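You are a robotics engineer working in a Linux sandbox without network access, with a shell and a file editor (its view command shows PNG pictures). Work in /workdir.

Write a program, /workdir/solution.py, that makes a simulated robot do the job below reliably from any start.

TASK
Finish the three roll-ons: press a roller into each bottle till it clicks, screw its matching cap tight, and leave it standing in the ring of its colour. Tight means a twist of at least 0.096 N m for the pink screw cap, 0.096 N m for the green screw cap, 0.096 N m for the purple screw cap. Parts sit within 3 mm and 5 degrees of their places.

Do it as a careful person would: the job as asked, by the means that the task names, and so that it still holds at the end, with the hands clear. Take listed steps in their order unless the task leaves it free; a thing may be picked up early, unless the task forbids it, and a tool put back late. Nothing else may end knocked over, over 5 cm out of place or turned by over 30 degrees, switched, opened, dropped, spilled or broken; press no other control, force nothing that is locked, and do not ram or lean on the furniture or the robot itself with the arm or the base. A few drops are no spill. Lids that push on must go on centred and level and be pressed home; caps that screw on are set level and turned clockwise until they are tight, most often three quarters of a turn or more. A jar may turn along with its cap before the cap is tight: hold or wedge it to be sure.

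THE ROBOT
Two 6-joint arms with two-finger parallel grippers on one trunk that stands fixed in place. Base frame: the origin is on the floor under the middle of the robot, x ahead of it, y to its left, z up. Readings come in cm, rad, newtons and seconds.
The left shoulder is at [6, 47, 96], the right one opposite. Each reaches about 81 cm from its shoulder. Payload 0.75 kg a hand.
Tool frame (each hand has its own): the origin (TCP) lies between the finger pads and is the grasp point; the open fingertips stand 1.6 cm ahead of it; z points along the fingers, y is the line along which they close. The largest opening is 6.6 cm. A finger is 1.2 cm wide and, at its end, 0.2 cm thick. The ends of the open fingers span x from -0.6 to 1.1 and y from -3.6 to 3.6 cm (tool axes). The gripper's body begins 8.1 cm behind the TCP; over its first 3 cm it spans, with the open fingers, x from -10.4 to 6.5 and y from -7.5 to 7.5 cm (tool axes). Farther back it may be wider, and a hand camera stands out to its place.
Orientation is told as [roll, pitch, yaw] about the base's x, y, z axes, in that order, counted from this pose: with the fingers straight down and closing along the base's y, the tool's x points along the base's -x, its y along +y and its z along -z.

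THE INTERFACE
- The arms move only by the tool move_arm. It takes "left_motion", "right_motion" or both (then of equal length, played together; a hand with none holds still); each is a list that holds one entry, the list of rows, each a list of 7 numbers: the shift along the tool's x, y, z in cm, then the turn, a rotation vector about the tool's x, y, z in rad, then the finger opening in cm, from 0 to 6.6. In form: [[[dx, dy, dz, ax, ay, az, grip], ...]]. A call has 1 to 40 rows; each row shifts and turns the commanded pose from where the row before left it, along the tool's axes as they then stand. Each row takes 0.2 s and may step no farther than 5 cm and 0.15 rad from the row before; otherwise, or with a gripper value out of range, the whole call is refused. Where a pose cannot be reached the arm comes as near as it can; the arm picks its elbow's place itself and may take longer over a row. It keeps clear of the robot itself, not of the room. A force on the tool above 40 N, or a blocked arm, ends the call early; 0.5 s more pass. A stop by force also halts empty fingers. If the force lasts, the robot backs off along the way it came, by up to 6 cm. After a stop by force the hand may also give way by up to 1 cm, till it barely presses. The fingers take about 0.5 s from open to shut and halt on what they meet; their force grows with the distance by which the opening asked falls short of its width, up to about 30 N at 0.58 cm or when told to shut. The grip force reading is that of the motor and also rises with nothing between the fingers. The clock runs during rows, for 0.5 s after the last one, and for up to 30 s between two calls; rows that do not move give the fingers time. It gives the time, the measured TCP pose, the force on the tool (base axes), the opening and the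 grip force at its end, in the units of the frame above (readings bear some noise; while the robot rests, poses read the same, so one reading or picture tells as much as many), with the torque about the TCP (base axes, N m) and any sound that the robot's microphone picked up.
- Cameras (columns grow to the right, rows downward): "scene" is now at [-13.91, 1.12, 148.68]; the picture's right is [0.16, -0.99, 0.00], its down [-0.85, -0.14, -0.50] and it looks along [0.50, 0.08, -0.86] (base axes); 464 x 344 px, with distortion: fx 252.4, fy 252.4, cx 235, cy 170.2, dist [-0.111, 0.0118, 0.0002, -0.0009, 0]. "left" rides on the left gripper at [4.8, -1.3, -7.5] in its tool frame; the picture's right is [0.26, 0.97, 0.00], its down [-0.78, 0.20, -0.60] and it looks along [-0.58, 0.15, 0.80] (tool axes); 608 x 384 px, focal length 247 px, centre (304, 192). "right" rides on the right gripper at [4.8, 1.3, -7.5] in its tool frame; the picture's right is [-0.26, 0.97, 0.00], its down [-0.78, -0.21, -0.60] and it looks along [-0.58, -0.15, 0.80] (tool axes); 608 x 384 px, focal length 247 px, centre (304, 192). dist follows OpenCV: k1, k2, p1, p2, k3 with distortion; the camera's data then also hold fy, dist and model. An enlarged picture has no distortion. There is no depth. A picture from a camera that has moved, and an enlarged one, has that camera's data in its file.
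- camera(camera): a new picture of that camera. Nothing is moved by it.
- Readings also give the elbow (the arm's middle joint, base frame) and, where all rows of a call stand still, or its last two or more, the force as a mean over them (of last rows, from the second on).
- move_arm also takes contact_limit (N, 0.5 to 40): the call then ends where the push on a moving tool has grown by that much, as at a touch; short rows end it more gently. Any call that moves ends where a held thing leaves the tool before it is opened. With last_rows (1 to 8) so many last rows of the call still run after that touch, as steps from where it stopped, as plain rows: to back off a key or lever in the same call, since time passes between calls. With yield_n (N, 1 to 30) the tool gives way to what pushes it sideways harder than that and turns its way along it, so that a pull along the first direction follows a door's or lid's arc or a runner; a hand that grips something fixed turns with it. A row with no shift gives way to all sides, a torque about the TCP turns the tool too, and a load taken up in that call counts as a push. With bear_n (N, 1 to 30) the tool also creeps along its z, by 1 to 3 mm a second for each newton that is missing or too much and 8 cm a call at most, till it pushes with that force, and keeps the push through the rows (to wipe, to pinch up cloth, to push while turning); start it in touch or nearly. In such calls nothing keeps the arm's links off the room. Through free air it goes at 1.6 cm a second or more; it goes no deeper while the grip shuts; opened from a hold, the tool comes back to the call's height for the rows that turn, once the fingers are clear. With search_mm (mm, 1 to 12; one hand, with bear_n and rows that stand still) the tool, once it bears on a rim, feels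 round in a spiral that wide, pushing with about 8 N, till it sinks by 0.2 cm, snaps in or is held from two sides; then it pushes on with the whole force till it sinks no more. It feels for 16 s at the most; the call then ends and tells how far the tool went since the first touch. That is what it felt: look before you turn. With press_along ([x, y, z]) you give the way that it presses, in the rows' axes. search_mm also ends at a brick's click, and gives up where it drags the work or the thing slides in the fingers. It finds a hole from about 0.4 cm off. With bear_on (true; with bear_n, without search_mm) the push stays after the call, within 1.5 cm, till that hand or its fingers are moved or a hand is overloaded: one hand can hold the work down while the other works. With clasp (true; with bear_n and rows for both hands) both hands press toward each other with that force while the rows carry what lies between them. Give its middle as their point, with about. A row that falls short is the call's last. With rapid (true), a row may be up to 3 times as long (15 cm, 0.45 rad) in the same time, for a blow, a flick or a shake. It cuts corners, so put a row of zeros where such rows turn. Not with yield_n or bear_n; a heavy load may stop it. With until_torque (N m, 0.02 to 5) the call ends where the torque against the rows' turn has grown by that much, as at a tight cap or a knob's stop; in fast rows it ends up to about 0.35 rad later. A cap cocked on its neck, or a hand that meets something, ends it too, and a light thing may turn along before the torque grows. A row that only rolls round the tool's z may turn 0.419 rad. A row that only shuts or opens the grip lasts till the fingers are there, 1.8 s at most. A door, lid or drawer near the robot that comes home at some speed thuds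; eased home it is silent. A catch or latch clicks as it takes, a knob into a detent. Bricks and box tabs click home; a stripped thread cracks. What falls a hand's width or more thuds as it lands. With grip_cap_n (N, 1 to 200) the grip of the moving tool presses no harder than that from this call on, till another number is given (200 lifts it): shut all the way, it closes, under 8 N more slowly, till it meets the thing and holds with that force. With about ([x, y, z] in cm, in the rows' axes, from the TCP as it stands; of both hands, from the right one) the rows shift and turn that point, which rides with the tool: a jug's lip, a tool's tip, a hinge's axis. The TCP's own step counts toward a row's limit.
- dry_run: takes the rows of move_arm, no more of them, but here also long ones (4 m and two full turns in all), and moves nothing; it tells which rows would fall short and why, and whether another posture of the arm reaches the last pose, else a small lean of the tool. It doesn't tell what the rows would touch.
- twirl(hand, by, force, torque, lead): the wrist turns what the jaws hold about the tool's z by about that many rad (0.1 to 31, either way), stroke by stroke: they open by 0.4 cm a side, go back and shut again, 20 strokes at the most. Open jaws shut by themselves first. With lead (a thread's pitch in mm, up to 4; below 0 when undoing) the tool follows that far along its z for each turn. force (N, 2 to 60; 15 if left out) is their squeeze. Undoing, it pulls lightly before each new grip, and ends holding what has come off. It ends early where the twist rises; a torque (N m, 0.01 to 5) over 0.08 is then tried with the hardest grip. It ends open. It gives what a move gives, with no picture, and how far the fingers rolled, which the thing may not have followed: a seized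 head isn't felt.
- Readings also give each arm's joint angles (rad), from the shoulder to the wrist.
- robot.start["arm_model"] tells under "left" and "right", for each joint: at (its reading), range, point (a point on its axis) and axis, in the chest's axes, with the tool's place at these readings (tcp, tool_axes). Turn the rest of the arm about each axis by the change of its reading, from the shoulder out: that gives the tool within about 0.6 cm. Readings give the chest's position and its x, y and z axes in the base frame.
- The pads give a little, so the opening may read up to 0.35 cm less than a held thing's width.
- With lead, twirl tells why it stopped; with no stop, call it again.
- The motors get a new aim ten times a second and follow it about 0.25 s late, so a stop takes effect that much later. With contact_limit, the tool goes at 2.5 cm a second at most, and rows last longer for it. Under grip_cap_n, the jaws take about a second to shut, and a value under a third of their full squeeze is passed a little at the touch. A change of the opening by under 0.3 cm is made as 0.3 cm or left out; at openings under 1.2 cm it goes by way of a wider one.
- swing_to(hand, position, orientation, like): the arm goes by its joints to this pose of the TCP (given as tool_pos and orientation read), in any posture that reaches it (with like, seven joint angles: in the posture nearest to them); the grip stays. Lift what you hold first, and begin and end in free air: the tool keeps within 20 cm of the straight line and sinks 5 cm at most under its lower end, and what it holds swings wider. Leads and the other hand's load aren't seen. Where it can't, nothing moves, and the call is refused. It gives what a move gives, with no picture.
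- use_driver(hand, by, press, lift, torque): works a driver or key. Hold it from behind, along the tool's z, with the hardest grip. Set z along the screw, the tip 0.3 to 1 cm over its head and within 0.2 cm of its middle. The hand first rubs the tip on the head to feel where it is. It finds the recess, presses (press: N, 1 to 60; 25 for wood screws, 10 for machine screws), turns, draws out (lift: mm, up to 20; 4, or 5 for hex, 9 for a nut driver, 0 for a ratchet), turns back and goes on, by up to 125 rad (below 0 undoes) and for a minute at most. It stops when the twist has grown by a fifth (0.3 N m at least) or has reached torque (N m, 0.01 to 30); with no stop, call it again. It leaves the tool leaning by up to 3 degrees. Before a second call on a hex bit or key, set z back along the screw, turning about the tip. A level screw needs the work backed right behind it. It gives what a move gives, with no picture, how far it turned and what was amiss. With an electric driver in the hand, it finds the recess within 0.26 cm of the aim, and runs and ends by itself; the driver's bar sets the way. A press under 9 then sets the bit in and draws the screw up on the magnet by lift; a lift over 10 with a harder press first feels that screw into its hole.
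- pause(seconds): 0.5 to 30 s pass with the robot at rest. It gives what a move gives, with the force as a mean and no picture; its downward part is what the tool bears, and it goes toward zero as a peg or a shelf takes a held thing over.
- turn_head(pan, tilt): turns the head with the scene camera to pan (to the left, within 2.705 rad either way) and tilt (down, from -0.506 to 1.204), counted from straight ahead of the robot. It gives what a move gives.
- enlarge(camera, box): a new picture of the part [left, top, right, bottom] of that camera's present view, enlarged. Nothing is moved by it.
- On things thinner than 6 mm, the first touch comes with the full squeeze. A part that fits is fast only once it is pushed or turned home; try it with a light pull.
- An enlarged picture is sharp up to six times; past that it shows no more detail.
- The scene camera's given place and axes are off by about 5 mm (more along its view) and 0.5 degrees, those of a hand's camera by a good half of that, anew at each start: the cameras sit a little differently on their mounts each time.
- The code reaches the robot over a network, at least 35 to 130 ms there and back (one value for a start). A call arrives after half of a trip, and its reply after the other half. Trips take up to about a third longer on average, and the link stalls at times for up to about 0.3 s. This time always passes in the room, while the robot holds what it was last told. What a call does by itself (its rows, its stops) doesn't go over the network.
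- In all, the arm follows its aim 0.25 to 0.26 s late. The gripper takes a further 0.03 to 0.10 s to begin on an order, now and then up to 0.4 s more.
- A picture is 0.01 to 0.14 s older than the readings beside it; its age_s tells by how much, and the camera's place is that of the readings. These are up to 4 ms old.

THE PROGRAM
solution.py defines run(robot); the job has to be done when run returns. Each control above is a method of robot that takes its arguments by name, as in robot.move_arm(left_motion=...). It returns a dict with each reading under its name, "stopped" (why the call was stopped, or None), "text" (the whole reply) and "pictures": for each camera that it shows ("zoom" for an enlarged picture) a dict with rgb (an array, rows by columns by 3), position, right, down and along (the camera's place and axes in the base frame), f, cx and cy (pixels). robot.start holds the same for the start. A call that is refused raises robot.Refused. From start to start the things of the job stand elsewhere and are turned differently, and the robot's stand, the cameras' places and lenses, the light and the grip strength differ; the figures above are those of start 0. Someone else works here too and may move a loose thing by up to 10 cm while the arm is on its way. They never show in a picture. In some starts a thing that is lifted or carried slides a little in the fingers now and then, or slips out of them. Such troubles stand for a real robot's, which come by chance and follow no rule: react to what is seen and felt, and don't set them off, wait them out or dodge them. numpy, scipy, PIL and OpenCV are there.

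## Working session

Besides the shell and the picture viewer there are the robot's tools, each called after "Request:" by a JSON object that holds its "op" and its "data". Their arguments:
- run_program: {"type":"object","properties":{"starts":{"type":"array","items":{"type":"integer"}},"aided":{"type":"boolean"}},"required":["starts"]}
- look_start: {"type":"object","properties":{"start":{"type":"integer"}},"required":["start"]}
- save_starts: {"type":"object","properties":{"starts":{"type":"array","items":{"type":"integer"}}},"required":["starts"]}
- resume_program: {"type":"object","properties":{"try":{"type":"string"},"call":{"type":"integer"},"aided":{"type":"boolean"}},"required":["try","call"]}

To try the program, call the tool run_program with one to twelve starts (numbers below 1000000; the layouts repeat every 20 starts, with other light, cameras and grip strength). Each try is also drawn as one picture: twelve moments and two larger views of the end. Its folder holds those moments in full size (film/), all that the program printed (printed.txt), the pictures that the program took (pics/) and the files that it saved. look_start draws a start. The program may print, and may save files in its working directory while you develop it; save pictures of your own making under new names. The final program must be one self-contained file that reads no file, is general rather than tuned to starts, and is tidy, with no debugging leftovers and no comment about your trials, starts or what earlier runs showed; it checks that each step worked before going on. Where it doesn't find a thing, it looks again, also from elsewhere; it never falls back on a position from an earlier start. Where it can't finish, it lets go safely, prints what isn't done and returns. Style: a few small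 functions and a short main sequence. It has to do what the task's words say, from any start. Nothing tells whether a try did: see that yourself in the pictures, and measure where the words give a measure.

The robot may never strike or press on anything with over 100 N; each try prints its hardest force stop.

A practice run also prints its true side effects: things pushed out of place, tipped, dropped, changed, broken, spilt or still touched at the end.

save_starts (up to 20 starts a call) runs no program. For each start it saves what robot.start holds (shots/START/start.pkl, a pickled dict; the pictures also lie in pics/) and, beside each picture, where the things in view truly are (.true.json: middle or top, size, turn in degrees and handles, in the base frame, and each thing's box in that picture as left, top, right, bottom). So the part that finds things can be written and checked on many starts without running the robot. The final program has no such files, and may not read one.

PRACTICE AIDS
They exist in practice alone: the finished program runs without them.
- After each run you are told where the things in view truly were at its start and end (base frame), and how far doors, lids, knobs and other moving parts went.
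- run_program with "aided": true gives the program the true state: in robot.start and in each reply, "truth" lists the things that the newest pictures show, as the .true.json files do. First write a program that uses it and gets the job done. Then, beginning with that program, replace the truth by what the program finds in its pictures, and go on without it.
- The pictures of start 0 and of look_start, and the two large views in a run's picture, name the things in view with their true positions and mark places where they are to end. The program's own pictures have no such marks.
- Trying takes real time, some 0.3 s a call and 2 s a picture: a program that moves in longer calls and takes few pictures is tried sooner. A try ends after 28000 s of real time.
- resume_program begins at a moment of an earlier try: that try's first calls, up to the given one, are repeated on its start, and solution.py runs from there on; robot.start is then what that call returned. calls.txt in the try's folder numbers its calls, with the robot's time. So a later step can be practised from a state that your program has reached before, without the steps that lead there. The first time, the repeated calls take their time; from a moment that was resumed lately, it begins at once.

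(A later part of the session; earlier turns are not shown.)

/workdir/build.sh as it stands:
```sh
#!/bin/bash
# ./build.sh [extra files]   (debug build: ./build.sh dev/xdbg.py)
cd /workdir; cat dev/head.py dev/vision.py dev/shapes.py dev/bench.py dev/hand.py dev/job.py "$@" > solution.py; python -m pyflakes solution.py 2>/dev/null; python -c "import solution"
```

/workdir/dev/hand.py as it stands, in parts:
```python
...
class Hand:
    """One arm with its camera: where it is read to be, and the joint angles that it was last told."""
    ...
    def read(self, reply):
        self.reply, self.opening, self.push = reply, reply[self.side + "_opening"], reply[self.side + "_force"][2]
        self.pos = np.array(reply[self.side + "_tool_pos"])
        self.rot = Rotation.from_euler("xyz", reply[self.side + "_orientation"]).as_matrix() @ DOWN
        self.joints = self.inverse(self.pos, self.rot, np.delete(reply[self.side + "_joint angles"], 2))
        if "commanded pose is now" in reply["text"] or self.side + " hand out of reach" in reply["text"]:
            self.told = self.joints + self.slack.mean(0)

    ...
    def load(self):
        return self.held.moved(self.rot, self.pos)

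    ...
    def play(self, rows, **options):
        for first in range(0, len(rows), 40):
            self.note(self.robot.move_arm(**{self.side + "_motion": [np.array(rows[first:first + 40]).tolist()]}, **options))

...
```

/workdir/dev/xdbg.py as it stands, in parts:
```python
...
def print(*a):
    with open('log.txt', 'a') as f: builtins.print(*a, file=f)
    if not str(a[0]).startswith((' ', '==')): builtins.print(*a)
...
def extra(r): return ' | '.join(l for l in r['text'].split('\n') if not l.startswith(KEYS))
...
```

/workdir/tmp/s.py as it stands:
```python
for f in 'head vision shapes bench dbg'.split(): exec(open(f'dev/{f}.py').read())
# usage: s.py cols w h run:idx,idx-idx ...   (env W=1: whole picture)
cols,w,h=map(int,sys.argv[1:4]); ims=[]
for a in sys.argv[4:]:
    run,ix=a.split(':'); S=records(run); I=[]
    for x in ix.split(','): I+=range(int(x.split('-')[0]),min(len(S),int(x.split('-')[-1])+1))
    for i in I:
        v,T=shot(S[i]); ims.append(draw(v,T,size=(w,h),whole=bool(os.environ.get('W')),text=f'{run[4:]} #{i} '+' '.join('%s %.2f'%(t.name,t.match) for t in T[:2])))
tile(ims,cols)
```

```bash
cd /workdir && sed -n '113,137p' runs/026_start24/printed.txt | cut -c1-175; echo; sed -n '234,258p' runs/026_start27/printed.txt | cut -c1-175 | grep -v "press [12][0-9]"
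```

```text
  #58 c229 l CUPPED white m 0.89 foot [32.59  0.85 74.65] ax [ 0.01 -0.01] moved [ 0.04 -0.03 -0.17] tool [ 0.9   1.07 12.45]
  #59 c231 l CUPPED white m 0.89 foot [32.63  0.76 74.75] ax [ 0.01 -0.01] moved [ 0.01 -0.06  0.1 ] tool [ 0.62 -0.15  8.18]
  #60 c233 l CUPPED white m 0.88 foot [32.67  0.67 74.77] ax [ 0.01 -0.  ] moved [ 0.02 -0.07  0.01] tool [ 0.51 -0.04  5.12]
    grip l t 366.7 pos [32.65  0.74 77.71] q [ 1.42  0.79 -0.03] lead [ -2 -40  -1  -2  -1   4] F [2.4, -5.5, 0.2] Tz -0.04 op 1.89 
    carry l t 374.9 pos [38.7  15.59 88.1 ] q [ 1.76  0.86 -0.  ] lead [ 2 -2 -1  1 -1 -1] F [0.5, -0.1, -0.1] Tz 0.01 op 1.89 
  #61 c247 l ROLLER white m 0.66 foot [38.86 15.42 85.35] ax [-0.02  0.01] moved [ 0.15 -0.12  0.22] tool [0.24 0.04 2.72]
  #62 c247 l OPEN pink m 0.73 foot [38.73 16.36 74.63] ax [0.01 0.01] moved [-0.25  0.97  0.04] tool [ 3.04  0.66 13.09] rel [-0.03 -1.05 10.7 ]
  #63 c248 l ROLLER white m 0.82 foot [38.86 15.46 85.34] ax [-0.04  0.01] moved [0.02 0.02 0.02] tool [0.24 0.07 2.71]
  #64 c248 l OPEN pink m 0.67 foot [38.7  16.43 74.74] ax [0.01 0.  ] moved [-0.04  0.05  0.11] tool [ 3.05  0.69 12.96] rel [ 0.05 -0.99 10.6 ]
  #65 c250 l ROLLER white m 0.77 foot [38.73 16.55 83.71] ax [ 0.02 -0.01] moved [-0.01  0.01 -0.02] tool [0.26 0.07 2.73]
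  #66 c250 l OPEN pink m 0.69 foot [38.8  16.34 74.73] ax [0.   0.01] moved [ 0.09 -0.09 -0.01] tool [ 1.43  0.19 11.63] rel [-0.1   0.11  8.98]
  #67 c252 l ROLLER white m 0.82 foot [38.79 16.52 82.73] ax [0.01 0.  ] moved [ 0.01  0.01 -0.01] tool [0.26 0.08 2.73]
  #68 c252 l OPEN pink m 0.71 foot [38.72 16.43 74.7 ] ax [ 0.02 -0.01] moved [-0.09  0.08 -0.03] tool [ 1.69  0.25 10.63] rel [-0.09  0.17  8.03]
    lower 0.10 l t 385.3 pos [38.64 16.32 85.01] q [ 1.78  0.81 -0.06] lead [ 0 -1  3 -3 -7  1] F [0.9, -0.8, 6.5] Tz -0.03 op 1.89 
    press 1 l t 386.5 pos [38.75 16.24 84.99] q [ 1.79  0.8  -0.06] lead [-1 10  0 -5 -5  5] F [-1.7, 1.6, 11.9] Tz 0.0 op 1.89 
    press 5 l t 387.7 pos [38.71 16.26 84.96] q [ 1.79  0.8  -0.05] lead [-3 15  2 -8  4  3] F [-3.1, 0.4, 12.9] Tz 0.02 op 1.89 
    press 9 l t 388.9 pos [38.7  16.32 84.95] q [ 1.79  0.81 -0.04] lead [-6 21  6 -5  9 -4] F [-0.8, -1.0, 14.2] Tz 0.04 op 1.89 
    press 13 l t 390.1 pos [38.73 16.42 84.93] q [ 1.78  0.81 -0.05] lead [-6 25 10 -3 11 -7] F [-1.1, -2.2, 17.6] Tz 0.05 op 1.89 
    press 17 l t 391.3 pos [38.66 16.45 84.84] q [ 1.79  0.81 -0.05] lead [-7 30 14 -5 14 -7] F [1.3, -3.7, 22.0] Tz -0.03 op 1.89 
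    press 21 l t 392.4 pos [38.62 16.49 84.82] q [ 1.79  0.81 -0.05] lead [-7 35 17 -7 13 -2] F [0.7, -4.1, 22.5] Tz 0.02 op 1.92 
    press 25 l t 393.6 pos [38.53 16.61 84.72] q [ 1.79  0.81 -0.05] lead [-7 42 17 -8 12 -2] F [1.9, -3.8, 23.9] Tz 0.03 op 1.92 
    press 29 l t 394.8 pos [38.48 16.65 84.69] q [ 1.79  0.82 -0.05] lead [-8 49 18 -7  7 -5] F [-1.7, -2.3, 23.9] Tz 0.02 op 1.92 
    press 33 l t 396.0 pos [38.46 16.69 84.28] q [ 1.79  0.81 -0.05] lead [-8 48 18 -6  7 -6] F [1.4, -2.8, 25.1] Tz 0.0 op 1.92 
    press 0 l t 399.4 pos [38.81 16.58 84.24] q [ 1.79  0.79 -0.05] lead [-5 -3 -9  5 -6 -7] F [-2.7, 2.8, 1.8] Tz 0.02 op 1.92 
Trouble: the roller did not click

  #121 c480 l CUPPED white m 0.90 foot [30.09  5.22 74.94] ax [-0.01  0.03] moved [ 0.04 -0.09 -0.12] tool [-0.3  -0.07 12.71]
  #122 c482 l CUPPED white m 0.87 foot [30.14  5.4  75.  ] ax [-0.01  0.03] moved [0.08 0.04 0.1 ] tool [ 0.22 -0.02  7.93]
  #123 c487 l CUPPED white m 0.82 foot [30.15  5.5  75.04] ax [-0.01  0.03] moved [0.04 0.01 0.06] tool [0.49 0.05 4.93]
    grip l t 727.0 pos [30.11  5.7  77.72] q [ 1.74  0.59 -0.02] lead [  3 -36   5   0  -4   3] F [2.5, -4.2, 0.7] Tz -0.03 op 1.9 
    carry l t 735.6 pos [48.08  9.62 87.94] q [ 1.21  1.04 -0.01] lead [ -1 -41  -9   2  -3   1] F [0.9, -1.8, -2.1] Tz -0.02 op 1.9 
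  #124 c496 l ROLLER white m 0.72 foot [48.15  9.55 85.29] ax [-0.01  0.01] moved [0.02 0.04 0.05] tool [0.49 0.02 2.6 ]
  #125 c496 l OPEN green m 0.74 foot [48.31  8.52 74.88] ax [0.01 0.04] moved [ 0.04 -0.6   0.05] tool [ 2.1  -0.53 12.92] rel [-0.22  0.57 10.44]
  #126 c497 l ROLLER white m 0.68 foot [48.19  9.57 85.32] ax [-0.02 -0.  ] moved [ 0.02  0.03 -0.  ] tool [0.49 0.06 2.6 ]
  #127 c497 l OPEN green m 0.72 foot [48.29  8.57 75.  ] ax [-0.    0.04] moved [-0.06  0.02  0.11] tool [ 2.15 -0.51 12.83] rel [-0.11  0.59 10.36]
  #128 c505 l ROLLER white m 0.75 foot [48.22  8.99 83.79] ax [0.03 0.03] moved [-0.02 -0.01 -0.04] tool [0.51 0.05 2.64]
  #129 c505 l OPEN green m 0.75 foot [48.33  8.64 74.96] ax [0.   0.04] moved [ 0.04  0.01 -0.02] tool [ 2.33  0.35 11.28] rel [-0.12  0.03  8.84]
  #130 c507 l ROLLER white m 0.72 foot [48.26  8.94 83.23] ax [0.01 0.05] moved [-0.02 -0.01  0.02] tool [0.51 0.03 2.62]
  #131 c507 l OPEN green m 0.74 foot [48.32  8.65 74.96] ax [-0.    0.04] moved [-0.01 -0.01  0.01] tool [ 2.45  0.19 10.66] rel [-0.06 -0.02  8.28]
    lower 0.07 l t 763.0 pos [48.39  9.29 85.25] q [ 1.27  0.92 -0.02] lead [ 1 -5 -2  1 -3  1] F [0.6, -0.5, 4.2] Tz 0.0 op 1.9 
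    press 1 l t 764.3 pos [48.62  9.11 85.29] q [ 1.27  0.91 -0.02] lead [5 6 1 4 0 1] F [-0.9, 2.8, 9.2] Tz 0.02 op 1.9 
    press 5 l t 765.7 pos [48.51  9.22 85.25] q [ 1.27  0.91 -0.02] lead [ 8 14  2  3  8  4] F [1.8, 0.4, 12.2] Tz 0.02 op 1.9 
    press 9 l t 767.0 pos [48.37  9.31 85.21] q [ 1.27  0.92 -0.01] lead [10 21  6  4  9  6] F [1.1, 0.8, 14.2] Tz -0.01 op 1.9 
    press 33 l t 774.9 pos [48.05  9.32 85.02] q [ 1.27  0.93 -0.02] lead [13 70 22  6  9 11] F [2.0, 1.2, 28.8] Tz -0.03 op 1.94 
    press 0 l t 779.5 pos [48.22  8.53 84.64] q [ 1.26  0.91 -0.01] lead [ 7 -5 -3  3 -8  7] F [-2.7, 4.0, 4.9] Tz 0.01 op 1.92 
Trouble: the roller did not click
```

```bash
cd /workdir && sed -n '86,101p' runs/026_start21/printed.txt | cut -c1-200; sed -n 183,192p runs/026_start21/calls.txt; grep -h "torque grew" runs/026_start2*/printed.txt | sed 's/.*row \([0-9]*\).*/\1/' | tr '\n' ' '
```

```text
    grip l t 252.8 pos [38.72  7.21 84.41] q [1.28 1.17 2.91] lead [  2 -46   5   1 -14  -5] F [-0.8, 1.8, -3.5] Tz -0.02 op 2.73 
    wind_back l t 252.8 pos [38.72  7.21 84.41] q [1.28 1.17 2.91] lead [  2 -46   5   1 -14  -5] F [-0.8, 1.8, -3.5] Tz -0.02 op 2.73 
  #44 c178 r TRUNK purple m 0.84 foot [40.35  7.39 82.58] ax [-0.01 -0.04] moved [1.37 0.32 0.32] tool [ 1.45 -0.91 12.18]
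  #45 c179 r TRUNK purple m 0.84 foot [40.22  7.2  82.55] ax [ 0.01 -0.02] moved [-0.11 -0.1  -0.03] tool [ 1.52 -0.91 11.96]
  #46 c181 r TRUNK purple m 0.80 foot [39.95  7.02 82.7 ] ax [0.03 0.01] moved [-0.27 -0.19  0.2 ] tool [1.98 0.2  6.68]
  #47 c183 r TRUNK purple m 0.81 foot [39.84  7.04 82.78] ax [0.03 0.01] moved [-0.1   0.02  0.01] tool [2.24 0.1  3.88]
    grip r t 270.3 pos [39.55  6.49 85.2 ] q [ 1.71 -0.85  0.04] lead [  2  -3 -14   1  -3  -2] F [-1.4, -4.7, 3.7] Tz -0.06 op 3.08 
    ! 188 move_arm t 282.9 stopped in row 15 (left hand): the held thing left the tool; the commanded pose is now the measured one
Trouble: stopped in row 15 (left hand): the held thing left the tool; the commanded pose is now the measured one
    release l t 286.2 pos [39.01  7.5  98.44] q [ 0.99  1.56 -1.79] lead [  5 -50 -16   1   6  -5] F [0.1, -1.3, -4.0] Tz 0.01 op 5.03 
    release r t 289.5 pos [36.04  1.7  85.55] q [ 1.97 -1.    0.03] lead [  1 -42   0   8 -11  -3] F [2.4, 5.4, -4.8] Tz 0.0 op 4.98 
  #48 c197 survey level 74.3 LOOpu[38.9  7.8] 0.39 OPEgr[47.9  6.6] 0.38 OPEpi[39.8 14.6] 0.34 CAPgr[ 74.5 -23.5] 0.65 CAPpi[ 65.4 -29.2] 0.72 RINpu[60.8 -9.7] 0.17 RINgr[56.9 -5.8] 0.27 RINpi[53. -2.
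        true lavender bottle [38.5, 8.5, 78.7] yaw -56.0 tilt 0
        true purple screw cap [38.5, 8.5, 83.1] yaw 157.0 tilt 0
== screw_cap call 197 cpu 26 the purple bottle
  #49 c201 l LOOSE purple m 0.80 foot [38.49  8.06 74.47] ax [ 0. -0.] moved [-0.38  0.3   0.14] tool [-0.36  0.14 19.73]
183 267.2 s enlarge
184 268.9 s move_arm
185 270.3 s move_arm
186 271.4 s move_arm
187 277.2 s move_arm
188 282.9 s move_arm
189 284.2 s move_arm
190 286.2 s move_arm
191 287.6 s move_arm
192 289.5 s move_arm
3 3 7 9 10 8 8 8 8 9 12 8 8 8 8 8 8 
```

```bash
cd /workdir && cat > dev/e1.py <<'E'


def run(robot):
    left, right = Hand(robot, "left"), Hand(robot, "right")
    left.mate, right.mate = right, left
    import builtins
    for i in range(9):
        try: left.play([[0, 0, 0.006, 0, 0, 0.12, 0]] * 2)
        except Trouble as t: builtins.print(t)
        r = left.reply
        builtins.print(i, 'q %.2f' % left.joints[5], 'Tl', r['left_wrist_torque'], 'Tr', r['right_wrist_torque'], 'Fl', r['left_force'], 'op', left.opening, right.opening, 'g', r['left_grasp_force'], r['right_grasp_force'], 'z %.2f' % left.pos[2])
        if i in (1, 3, 4, 5, 6):
            t = robot.camera(camera='right')['truth']
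            builtins.print('    ', [(x['name'][:8], x['centre'], x.get('yaw'), x.get('tilt')) for x in t if 'laven' in x['name'] or 'purple' in x['name']])
E
./build.sh dev/xdbg.py dev/e1.py
```

```text
(no output)
```

Request:
{"op": "resume_program", "data": {"try": "026_start21", "call": 187, "aided": true}}

```text
start 21: the program ran to its end; ended at 288 s after 14 calls; force stops 0; side effects: bottle purple is still touched; cap purple is still touched; picture: runs/027_start21/film.png
truly, at the start (base frame, cm): counter stand middle [56.5, -5.1, 76.2], turned -45.0 degrees; rose bottle middle [39.4, 15.4, 78.7], turned -45.0 degrees; mint bottle middle [47.6, 7.3, 78.7], turned -45.0 degrees; lavender bottle middle [38.9, 6.7, 78.7], turned -45.0 degrees; roller middle [29.6, 3.3, 76.4], turned -45.0 degrees; pink screw cap middle [65.1, -28.4, 76.6], turned -45.0 degrees; roller middle [33.5, -0.6, 76.4], turned -45.0 degrees; green screw cap middle [74.2, -22.7, 76.6], turned -45.0 degrees; roller middle [37.4, -4.4, 76.4], turned -45.0 degrees; purple screw cap middle [64.7, -19.5, 76.6], turned -45.0 degrees; roll-on leaflet middle [64.7, 22.4, 87.3], turned -45.0 degrees; roll-on kit board middle [54.0, -7.5, 74.9], turned -45.0 degrees
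truly, at the end (base frame, cm): counter stand middle [56.4, -5.0, 76.2], turned -45.0 degrees; rose bottle middle [39.4, 15.4, 78.7], turned -45.0 degrees; mint bottle middle [47.6, 7.3, 78.7], turned -45.0 degrees; lavender bottle middle [37.9, 7.9, 87.1], turned -54.0 degrees; roller middle [29.5, 3.4, 76.4], turned -45.0 degrees; pink screw cap middle [65.0, -28.3, 76.6], turned -45.0 degrees; roller middle [33.4, -0.5, 76.4], turned -45.0 degrees; green screw cap middle [74.2, -22.6, 76.6], turned -45.0 degrees; roller middle [37.3, 7.2, 91.5], turned -48.0 degrees; purple screw cap middle [37.3, 7.2, 91.4], turned 158.0 degrees; roll-on kit board middle [54.0, -7.5, 74.9], turned -45.0 degrees; roll-on leaflet middle [64.7, 22.4, 87.3], turned -45.0 degrees
0 q -0.33 Tl [0.11, 0.01, 0.05] Tr [0.1, 0.08, -0.07] Fl [0.1, 1.2, -4.4] op 2.75 3.08 g 18.9 29.7 z 92.73
1 q -0.56 Tl [0.17, 0.04, 0.15] Tr [0.18, 0.06, -0.13] Fl [1.6, -0.2, -3.2] op 2.75 3.08 g 18.8 29.4 z 92.73
     [('lavender', [39.1, 7.7, 87.4], -52.0, 1), ('purple s', [39.1, 7.7, 91.8], 172.0, 1)]
2 q -0.79 Tl [-0.01, -0.06, 0.23] Tr [0.1, -0.02, -0.23] Fl [-0.7, 2.2, -5.7] op 2.75 3.08 g 18.5 30.0 z 92.74
3 q -1.04 Tl [-0.02, -0.07, 0.12] Tr [0.14, -0.07, -0.15] Fl [0.1, 2.8, -6.0] op 2.75 3.08 g 18.6 29.7 z 92.74
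     [('lavender', [39.0, 7.6, 87.4], -53.0, 4), ('purple s', [39.0, 7.4, 91.7], 159.0, 4)]
4 q -1.27 Tl [0.2, 0.17, 0.19] Tr [0.11, -0.18, -0.24] Fl [4.2, -1.1, -3.1] op 2.71 3.08 g 17.2 30.1 z 92.74
     [('lavender', [39.0, 7.6, 87.4], -54.0, 6), ('purple s', [38.8, 7.2, 91.7], 158.0, 6)]
5 q -1.53 Tl [0.29, 0.07, 0.17] Tr [-0.05, -0.22, -0.17] Fl [3.4, -0.6, -3.9] op 2.44 3.08 g 18.1 29.5 z 92.74
     [('lavender', [38.8, 7.7, 87.4], -54.0, 7), ('purple s', [38.5, 7.2, 91.7], 158.0, 7)]
stopped in row 2 (left hand): the held thing left the tool; the commanded pose is now the measured one
6 q -1.77 Tl [-0.12, -0.04, 0.0] Tr [0.12, -0.06, 0.05] Fl [-3.1, 4.2, -1.2] op 0.0 3.08 g 23.8 30.2 z 92.82
     [('lavender', [38.1, 7.8, 87.2], -55.0, 13), ('purple s', [37.5, 7.1, 91.4], 157.0, 13)]
7 q -2.01 Tl [0.01, 0.0, 0.02] Tr [0.1, -0.11, -0.05] Fl [-1.1, 1.5, -1.3] op 0.0 3.08 g 23.6 29.9 z 92.86
8 q -2.24 Tl [0.03, 0.08, 0.07] Tr [0.07, -0.14, -0.01] Fl [1.3, -0.2, -0.9] op 0.0 3.08 g 23.2 30.0 z 92.86
```

```bash
cd /workdir && for s in 21 22 23 24 25 26 27 28; do python - $s <<'E'
import re,sys
L=open(f'runs/026_start{sys.argv[1]}/printed.txt').read().split('\n')
out=[];prev=None
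for i,l in enumerate(L):
    m=re.match(r'  #(\d+) c(\d+) ([lr]) (\w+) (\w+) m ([\d.]+) .*moved \[(.*?)\] tool',l)
    if m and 'rel' not in l and i+1<len(L) and ('rel' in L[i+1] or 'fingers' in L[i+1]):
        mv=[float(x) for x in m[7].split()]
        if max(map(abs,mv))>0.2 or float(m[6])<0.6: out.append(f'#{m[1]} {m[4]} m{m[6]} {mv}')
print(sys.argv[1],'; '.join(out))
E
done; sed -n '287,303p' runs/026_start21/printed.txt | cut -c1-170
```

```text
21 #62 TIGHT m0.75 [0.06, -0.14, -0.38]; #138 ROLLER m0.49 [-0.24, 0.04, -0.13]
22 #63 ROLLER m0.77 [0.02, -0.02, -0.34]; #94 TIGHT m0.45 [-0.01, -0.1, 0.1]; #96 TIGHT m0.42 [-0.02, -0.09, 0.11]; #98 TIGHT m0.43 [-0.02, -0.11, 0.1]
23 #18 CAP m0.96 [0.11, -0.02, -0.32]; #122 CAP m0.99 [0.1, -0.05, -0.46]
24 #61 ROLLER m0.66 [0.15, -0.12, 0.22]; #70 ROLLER m0.54 [0.23, -0.21, 0.32]; #72 ROLLER m0.56 [0.04, 0.05, 0.31]; #74 ROLLER m0.78 [-0.37, 0.11, 0.14]
25 
26 #53 TIGHT m0.79 [0.06, 0.1, -0.24]; #133 CAP m0.97 [0.03, 0.3, 0.54]; #157 TIGHT m0.69 [0.05, -0.02, -0.39]
27 #61 ROLLER m0.71 [0.07, -0.09, -0.24]
28 #22 CAP m0.92 [-0.06, 0.14, -0.28]
== press_roller call 584 cpu 67 the green bottle
  #134 c588 l CUPPED white m 0.82 foot [29.58  2.66 75.06] ax [-0.03  0.03] moved [-0.18  0.06  0.52] tool [-0.12 -0.18 11.33]
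  #135 c589 l CUPPED white m 0.91 foot [29.6   2.62 74.94] ax [-0.02  0.03] moved [ 0.08 -0.09 -0.12] tool [-0.16 -0.18 11.44]
  #136 c591 l CUPPED white m 0.90 foot [29.51  2.66 75.  ] ax [-0.02  0.03] moved [-0.02 -0.03  0.09] tool [0.43 0.03 8.06]
  #137 c595 l CUPPED white m 0.87 foot [29.42  2.72 75.01] ax [-0.02  0.03] moved [-0.01 -0.03  0.04] tool [ 0.42 -0.13  4.9 ]
    grip l t 925.6 pos [29.34  2.76 77.75] q [1.64 0.64 0.03] lead [ 1 -4 -9  6 -6 -4] F [-1.6, 5.4, 7.2] Tz 0.0 op 1.91 
    carry l t 934.4 pos [47.73  6.75 87.95] q [1.1  1.09 0.01] lead [ -3 -42 -10   2   0  -1] F [1.3, -1.4, -2.4] Tz -0.01 op 1.91 
  #138 c602 l ROLLER white m 0.49 foot [47.51  6.75 85.07] ax [-0.03  0.02] moved [-0.24  0.04 -0.13] tool [ 0.86 -0.14  2.76]
Trouble: the white roller is not seen in the fingers
  #139 c606 survey level 74.3 TIGpu[62.1 -9.6] 0.55 OPEgr[48.   6.6] 0.41 TIGpi[54.3 -1.9] 0.55 CAPgr[ 74.6 -23.5] 0.74 RINgr[57.2 -5.6] 0.34
== press_roller call 606 cpu 71 the green bottle
    carry l t 943.6 pos [47.63  6.8  87.82] q [1.11 1.08 0.01] lead [ 1 -5 -3  1 -1 -1] F [1.0, -0.8, 2.2] Tz -0.02 op 1.92 
  #140 c609 l ROLLER white m 0.80 foot [47.63  6.82 84.96] ax [-0.01  0.03] moved [ 0.    0.01 -0.08] tool [0.65 0.01 2.76]
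  #141 c609 l OPEN green m 0.77 foot [47.64  6.66 74.78] ax [-0.01  0.03] moved [-0.34  0.08 -0.02] tool [ 2.9  -0.18 12.69] rel [ 0.1  -0.15 10.18]
  #142 c610 l ROLLER white m 0.79 foot [47.58  6.81 84.93] ax [0.01 0.04] moved [-0.04 -0.01  0.02] tool [ 0.67 -0.03  2.74]
  #143 c610 l OPEN green m 0.71 foot [47.62  6.71 74.9 ] ax [-0.02  0.02] moved [-0.06  0.03  0.12] tool [ 2.89 -0.14 12.53] rel [ 0.12 -0.14 10.03]
  #144 c617 l ROLLER white m 0.75 foot [47.48  6.94 83.88] ax [-0.01  0.03] moved [-0.02  0.01  0.02] tool [ 0.68 -0.03  2.72]
```

```bash
cd /workdir && ./build.sh && python tmp/s.py 4 320 240 026_start21:138 026_start22:94 026_start24:69,81 026_start27:132,130 026_start28:30,21
```

```text
(no output)
```

View /workdir/tmp/a.png

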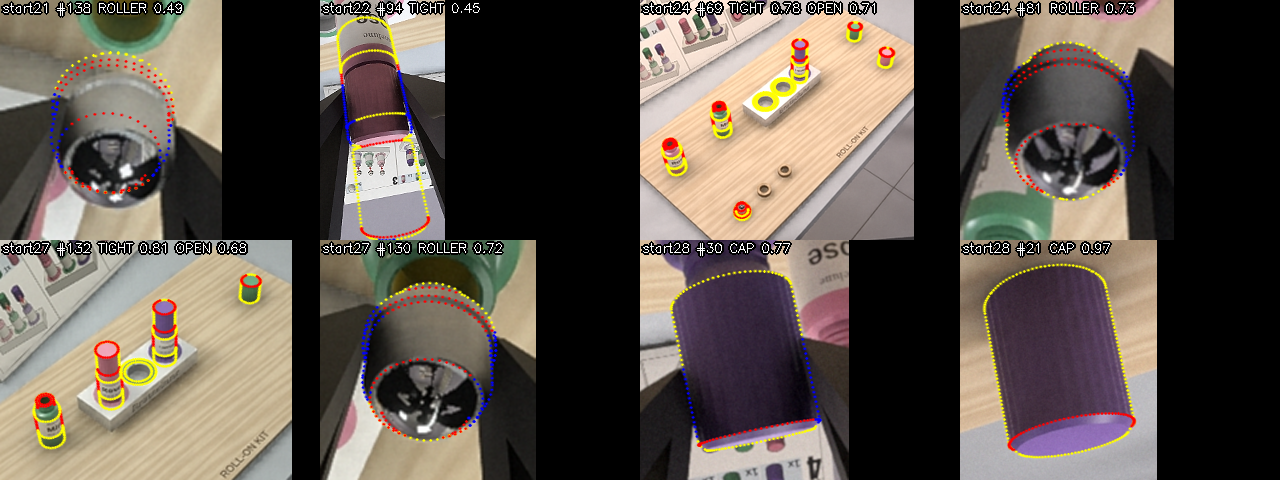

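```bash
cd /workdir && grep "^c10[0-7] " runs/026_start24/trace.txt | cut -c1-200; sed -n '52,54p' runs/026_start24/printed.txt | cut -c1-260; cat > dev/e1.py <<'E'


def run(robot):
    import builtins
    left, right = Hand(robot, "left"), Hand(robot, "right")
    left.mate, right.mate = right, left
    def s(t): builtins.print(t, right.reply['time_s'], right.pos, right.reply['right_orientation'], right.reply['right_joint angles'], right.reply['right_force'], right.opening, extra(right.reply))
    s('start')
    right.grip = 0; right.play([[0.0] * 7] * 2); s('still')
    right.play([[0.0] * 6 + [5.0]] * 3); s('open')
    right.play([[0.0] * 6 + [5.0]] * 3); s('still')
E
./build.sh dev/xdbg.py dev/e1.py
```

```text
c100 r want [ 0.   0.  -0.6] miss [-0.17 -0.12 -0.45] tw [-4  5  0] dq [  1  13  13   2 -19   1] lead [  2 -13   5   1  -8  -3] sl [ -2 -56  -5] [  3 -12   8] F [-2.2, -4.8, 2.2] 
c101 r want [ 0.17  0.12 -0.45] miss [0.05 0.01 0.46] tw [ 0 -4  2] dq [-1  4 -5 -6 -7  0] lead [ -2  -4  -3  -6 -18  -2] sl [ -2 -56  -4] [ 3 -7  8] F [-5.1, -8.4, 4.3] 
c102 r want [-0.05 -0.01 -0.46] miss [0.13 0.1  0.42] tw [ 8 -8  3] dq [ -1   1   3   4 -13  -5] lead [ -1   1   8  -1 -13   4] sl [ -2 -56  -4] [3 1 8] F [-3.8, -5.3, 6.3] 
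c103 r want [-0.13 -0.1  -0.42] miss [0.14 0.1  0.42] tw [ 9 -7  0] dq [ 0  0  0 -3  0  6] lead [3 7 9 1 3 3] sl [ -2 -56  -4] [3 7 8] F [-0.5, -3.4, 9.8] 
c105 r want [-1.85 -2.98  4.87] miss [-0.64 -0.56 -2.01] tw [7 0 3] dq [   6 -182  232    0  -56    5] lead [  0 -60 -61  -5  84  -2] sl [ -2 -59  -4] [1 7 8] F [3.9, 7.7, -1.6] 
c106 r want [0.  0.  6.4] miss [-0.46 -0.81 -0.54] tw [-14  11  -1] dq [  -1 -107  -40   11  165   -9] lead [   0  -44 -100   -3   88   -1] sl [ -2 -50  -4] [1 7 8] F [-0.2, 0.2, -3.5] 
    lower 0.42 r t 142.0 pos [38.18  7.19 84.73] q [1.3  0.49 0.01] lead [3 7 9 1 3 3] F [-0.5, -3.4, 9.8] Tz -0.01 op 2.73 
    ! 104 move_arm t 143.8 right hand out of reach, approached as far as the arm can: row 1 (row 1: the arm can't take that pose from this posture; short by 0.0 cm and 0.052 rad)
    release r t 145.8 pos [35.71  3.64 87.6 ] q [1.53 0.43 0.02] lead [  0 -60 -61  -5  84  -2] F [3.9, 7.7, -1.6] Tz 0.03 op 5.05 
```

Request:
{"op": "resume_program", "data": {"try": "026_start24", "call": 103, "aided": true}}

```text
start 24: the program ran to its end; ended at 146 s after 3 calls; force stops 0; side effects: none; picture: runs/028_start24/film.png
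truly, at the start (base frame, cm): counter stand middle [55.3, -5.0, 76.2], turned -46.0 degrees; rose bottle middle [38.9, 15.9, 78.7], turned -46.0 degrees; mint bottle middle [46.8, 7.6, 78.7], turned -46.0 degrees; lavender bottle middle [38.1, 7.3, 78.7], turned -46.0 degrees; roller middle [28.7, 4.2, 76.4], turned -46.0 degrees; pink screw cap middle [63.2, -28.5, 76.6], turned -46.0 degrees; roller middle [32.4, 0.2, 76.4], turned -46.0 degrees; green screw cap middle [72.5, -23.1, 76.6], turned -46.0 degrees; roller middle [36.2, -3.8, 76.4], turned -46.0 degrees; purple screw cap middle [63.1, -19.7, 76.6], turned -46.0 degrees
truly, at the end (base frame, cm): counter stand middle [55.3, -5.0, 76.2], turned -46.0 degrees; rose bottle middle [38.8, 16.0, 78.7], turned -46.0 degrees; mint bottle middle [46.8, 7.6, 78.7], turned -46.0 degrees; lavender bottle middle [38.3, 7.4, 78.7], turned -47.0 degrees; roller middle [28.6, 4.2, 76.4], turned -46.0 degrees; pink screw cap middle [63.2, -28.5, 76.6], turned -46.0 degrees; roller middle [32.4, 0.2, 76.4], turned -46.0 degrees; green screw cap middle [72.5, -23.1, 76.6], turned -46.0 degrees; roller middle [38.3, 7.4, 83.2], turned -39.0 degrees; purple screw cap middle [38.3, 7.4, 83.5], turned -15.0 degrees; roll-on kit board middle [52.8, -7.4, 74.9], turned -46.0 degrees; roll-on leaflet middle [75.8, 15.6, 87.3], turned -51.0 degrees
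start 142.0 [38.19  7.18 84.72] [-0.021, -0.623, 1.053] [1.038, 0.733, 0.0, 1.297, -0.03, 0.489, 0.016] [-1.4, -3.5, 9.2] 2.73 
still 142.9 [38.19  7.19 84.72] [-0.021, -0.623, 1.053] [1.038, 0.735, 0.0, 1.297, -0.03, 0.489, 0.016] [-0.5, -2.5, 9.5] 2.73 
open 144.8 [38.22  7.17 84.73] [-0.021, -0.621, 1.052] [1.038, 0.733, 0.0, 1.297, -0.03, 0.489, 0.014] [1.5, 1.6, 0.9] 5.05 right hand out of reach, approached as far as the arm can: row 1 (row 1: the arm can't take that pose from this posture; short by 0.0 cm and 0.052 rad)
still 146.0 [38.21  7.16 84.72] [-0.022, -0.621, 1.052] [1.038, 0.733, 0.0, 1.297, -0.03, 0.489, 0.014] [0.9, 2.1, 0.6] 5.05
```

```bash
cd /workdir && for s in 025_start0 026_start2{1,2,3,4,5,6,7,8}; do echo -n "$s: "; grep "press [0-9].*snap" runs/$s/printed.txt | sed 's/ *press \([0-9]*\) .* F \[.*, \(.*\)\] Tz.*/\1(\2)/' | tr '\n' ' '; echo; done; python - <<'E'
import pickle
s=pickle.load(open('shots/0/start.pkl','rb'))
print(s['arm_model']['right']['range'], s['arm_model']['right']['point'], s['arm_model']['right']['at'])
E
sed -n '1,60p' tmp/r2.py | head -30
```

```text
025_start0: 17(18.1) 13(15.7) 17(18.7) 
026_start21: 21(21.6) 17(15.3) 17(17.7) 
026_start22: 17(19.7) 13(15.6) 
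026_start23: 17(15.9) 13(13.2) 17(14.9) 
026_start24: 13(15.7) 
026_start25: 13(14.3) 13(12.6) 21(17.3) 
026_start26: 17(18.4) 25(21.5) 9(13.4) 
026_start27: 21(17.9) 13(12.9) 
026_start28: 21(17.8) 
[[-3.05433, 3.05433], [-1.81514, 1.22173], [0.0, 0.0], [0.03491, 3.10669], [-3.05433, 3.05433], [-1.8326, 2.19911], [-3.05433, 3.05433]] [[6.0, -47.0, -4.81], [6.0, -47.0, 0.0], [6.0, -47.0, 0.0], [11.35, -51.85, 29.72], [26.09, -65.22, 27.79], [33.47, -71.91, 26.82], [33.18, -71.66, 16.35]] [-0.73653, 0.04224, 0.0, 1.62543, -0.00105, 1.50971, -0.73566]
for f in 'head vision shapes hand dbg'.split(): exec(open(f'dev/{f}.py').read())
class Rb: start=pickle.load(open('shots/0/start.pkl','rb'))
L=Hand(Rb,'left'); R=Hand(Rb,'right')
print(R.pivots, R.hinges, R.zero, R.home, Rb.start['arm_model']['right']['range'])
def row(h,name,p,tilts):
    out=[]
    for t in tilts:
        rot=h.facing(p,t); q=h.posture(p,rot); w=p-rot[:,2]*20; d=np.linalg.norm(w-h.pivots[1])
        out.append('%4.1f/%5.2f'%(60.6-d,q[4]))
    print('%-10s'%name,' '.join(out))
T=np.arange(.3,1.01,.1); print(T)
for n,p in dict(pink=(64,-28.1,77.7),purple=(64,-19.2,77.7),green=(73.4,-22.8,77.7),greenup=(73.4,-22.8,88),spot=(39.5,8.2,85),spotup=(39.5,8.2,90),rose=(40.4,16.8,85),mint=(48.2,8.3,85),ring=(56.5,-4.4,84.5),ringup=(56.5,-4.4,88),ringhi=(56.5,-4.4,96)).items(): row(R,n,np.array(p,float),T)
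T=np.arange(0,.51,.1); print(T)
for n,p in dict(r1=(30,5.2,77.8),r3=(37.5,-2.9,77.8),r3up=(37.5,-2.9,88),lav=(39.5,8.2,84.5),lavup=(39.5,8.2,95),mint=(48.2,8.3,84.5),mintup=(48.2,8.3,90)).items(): row(L,n,np.array(p,float),T)
```

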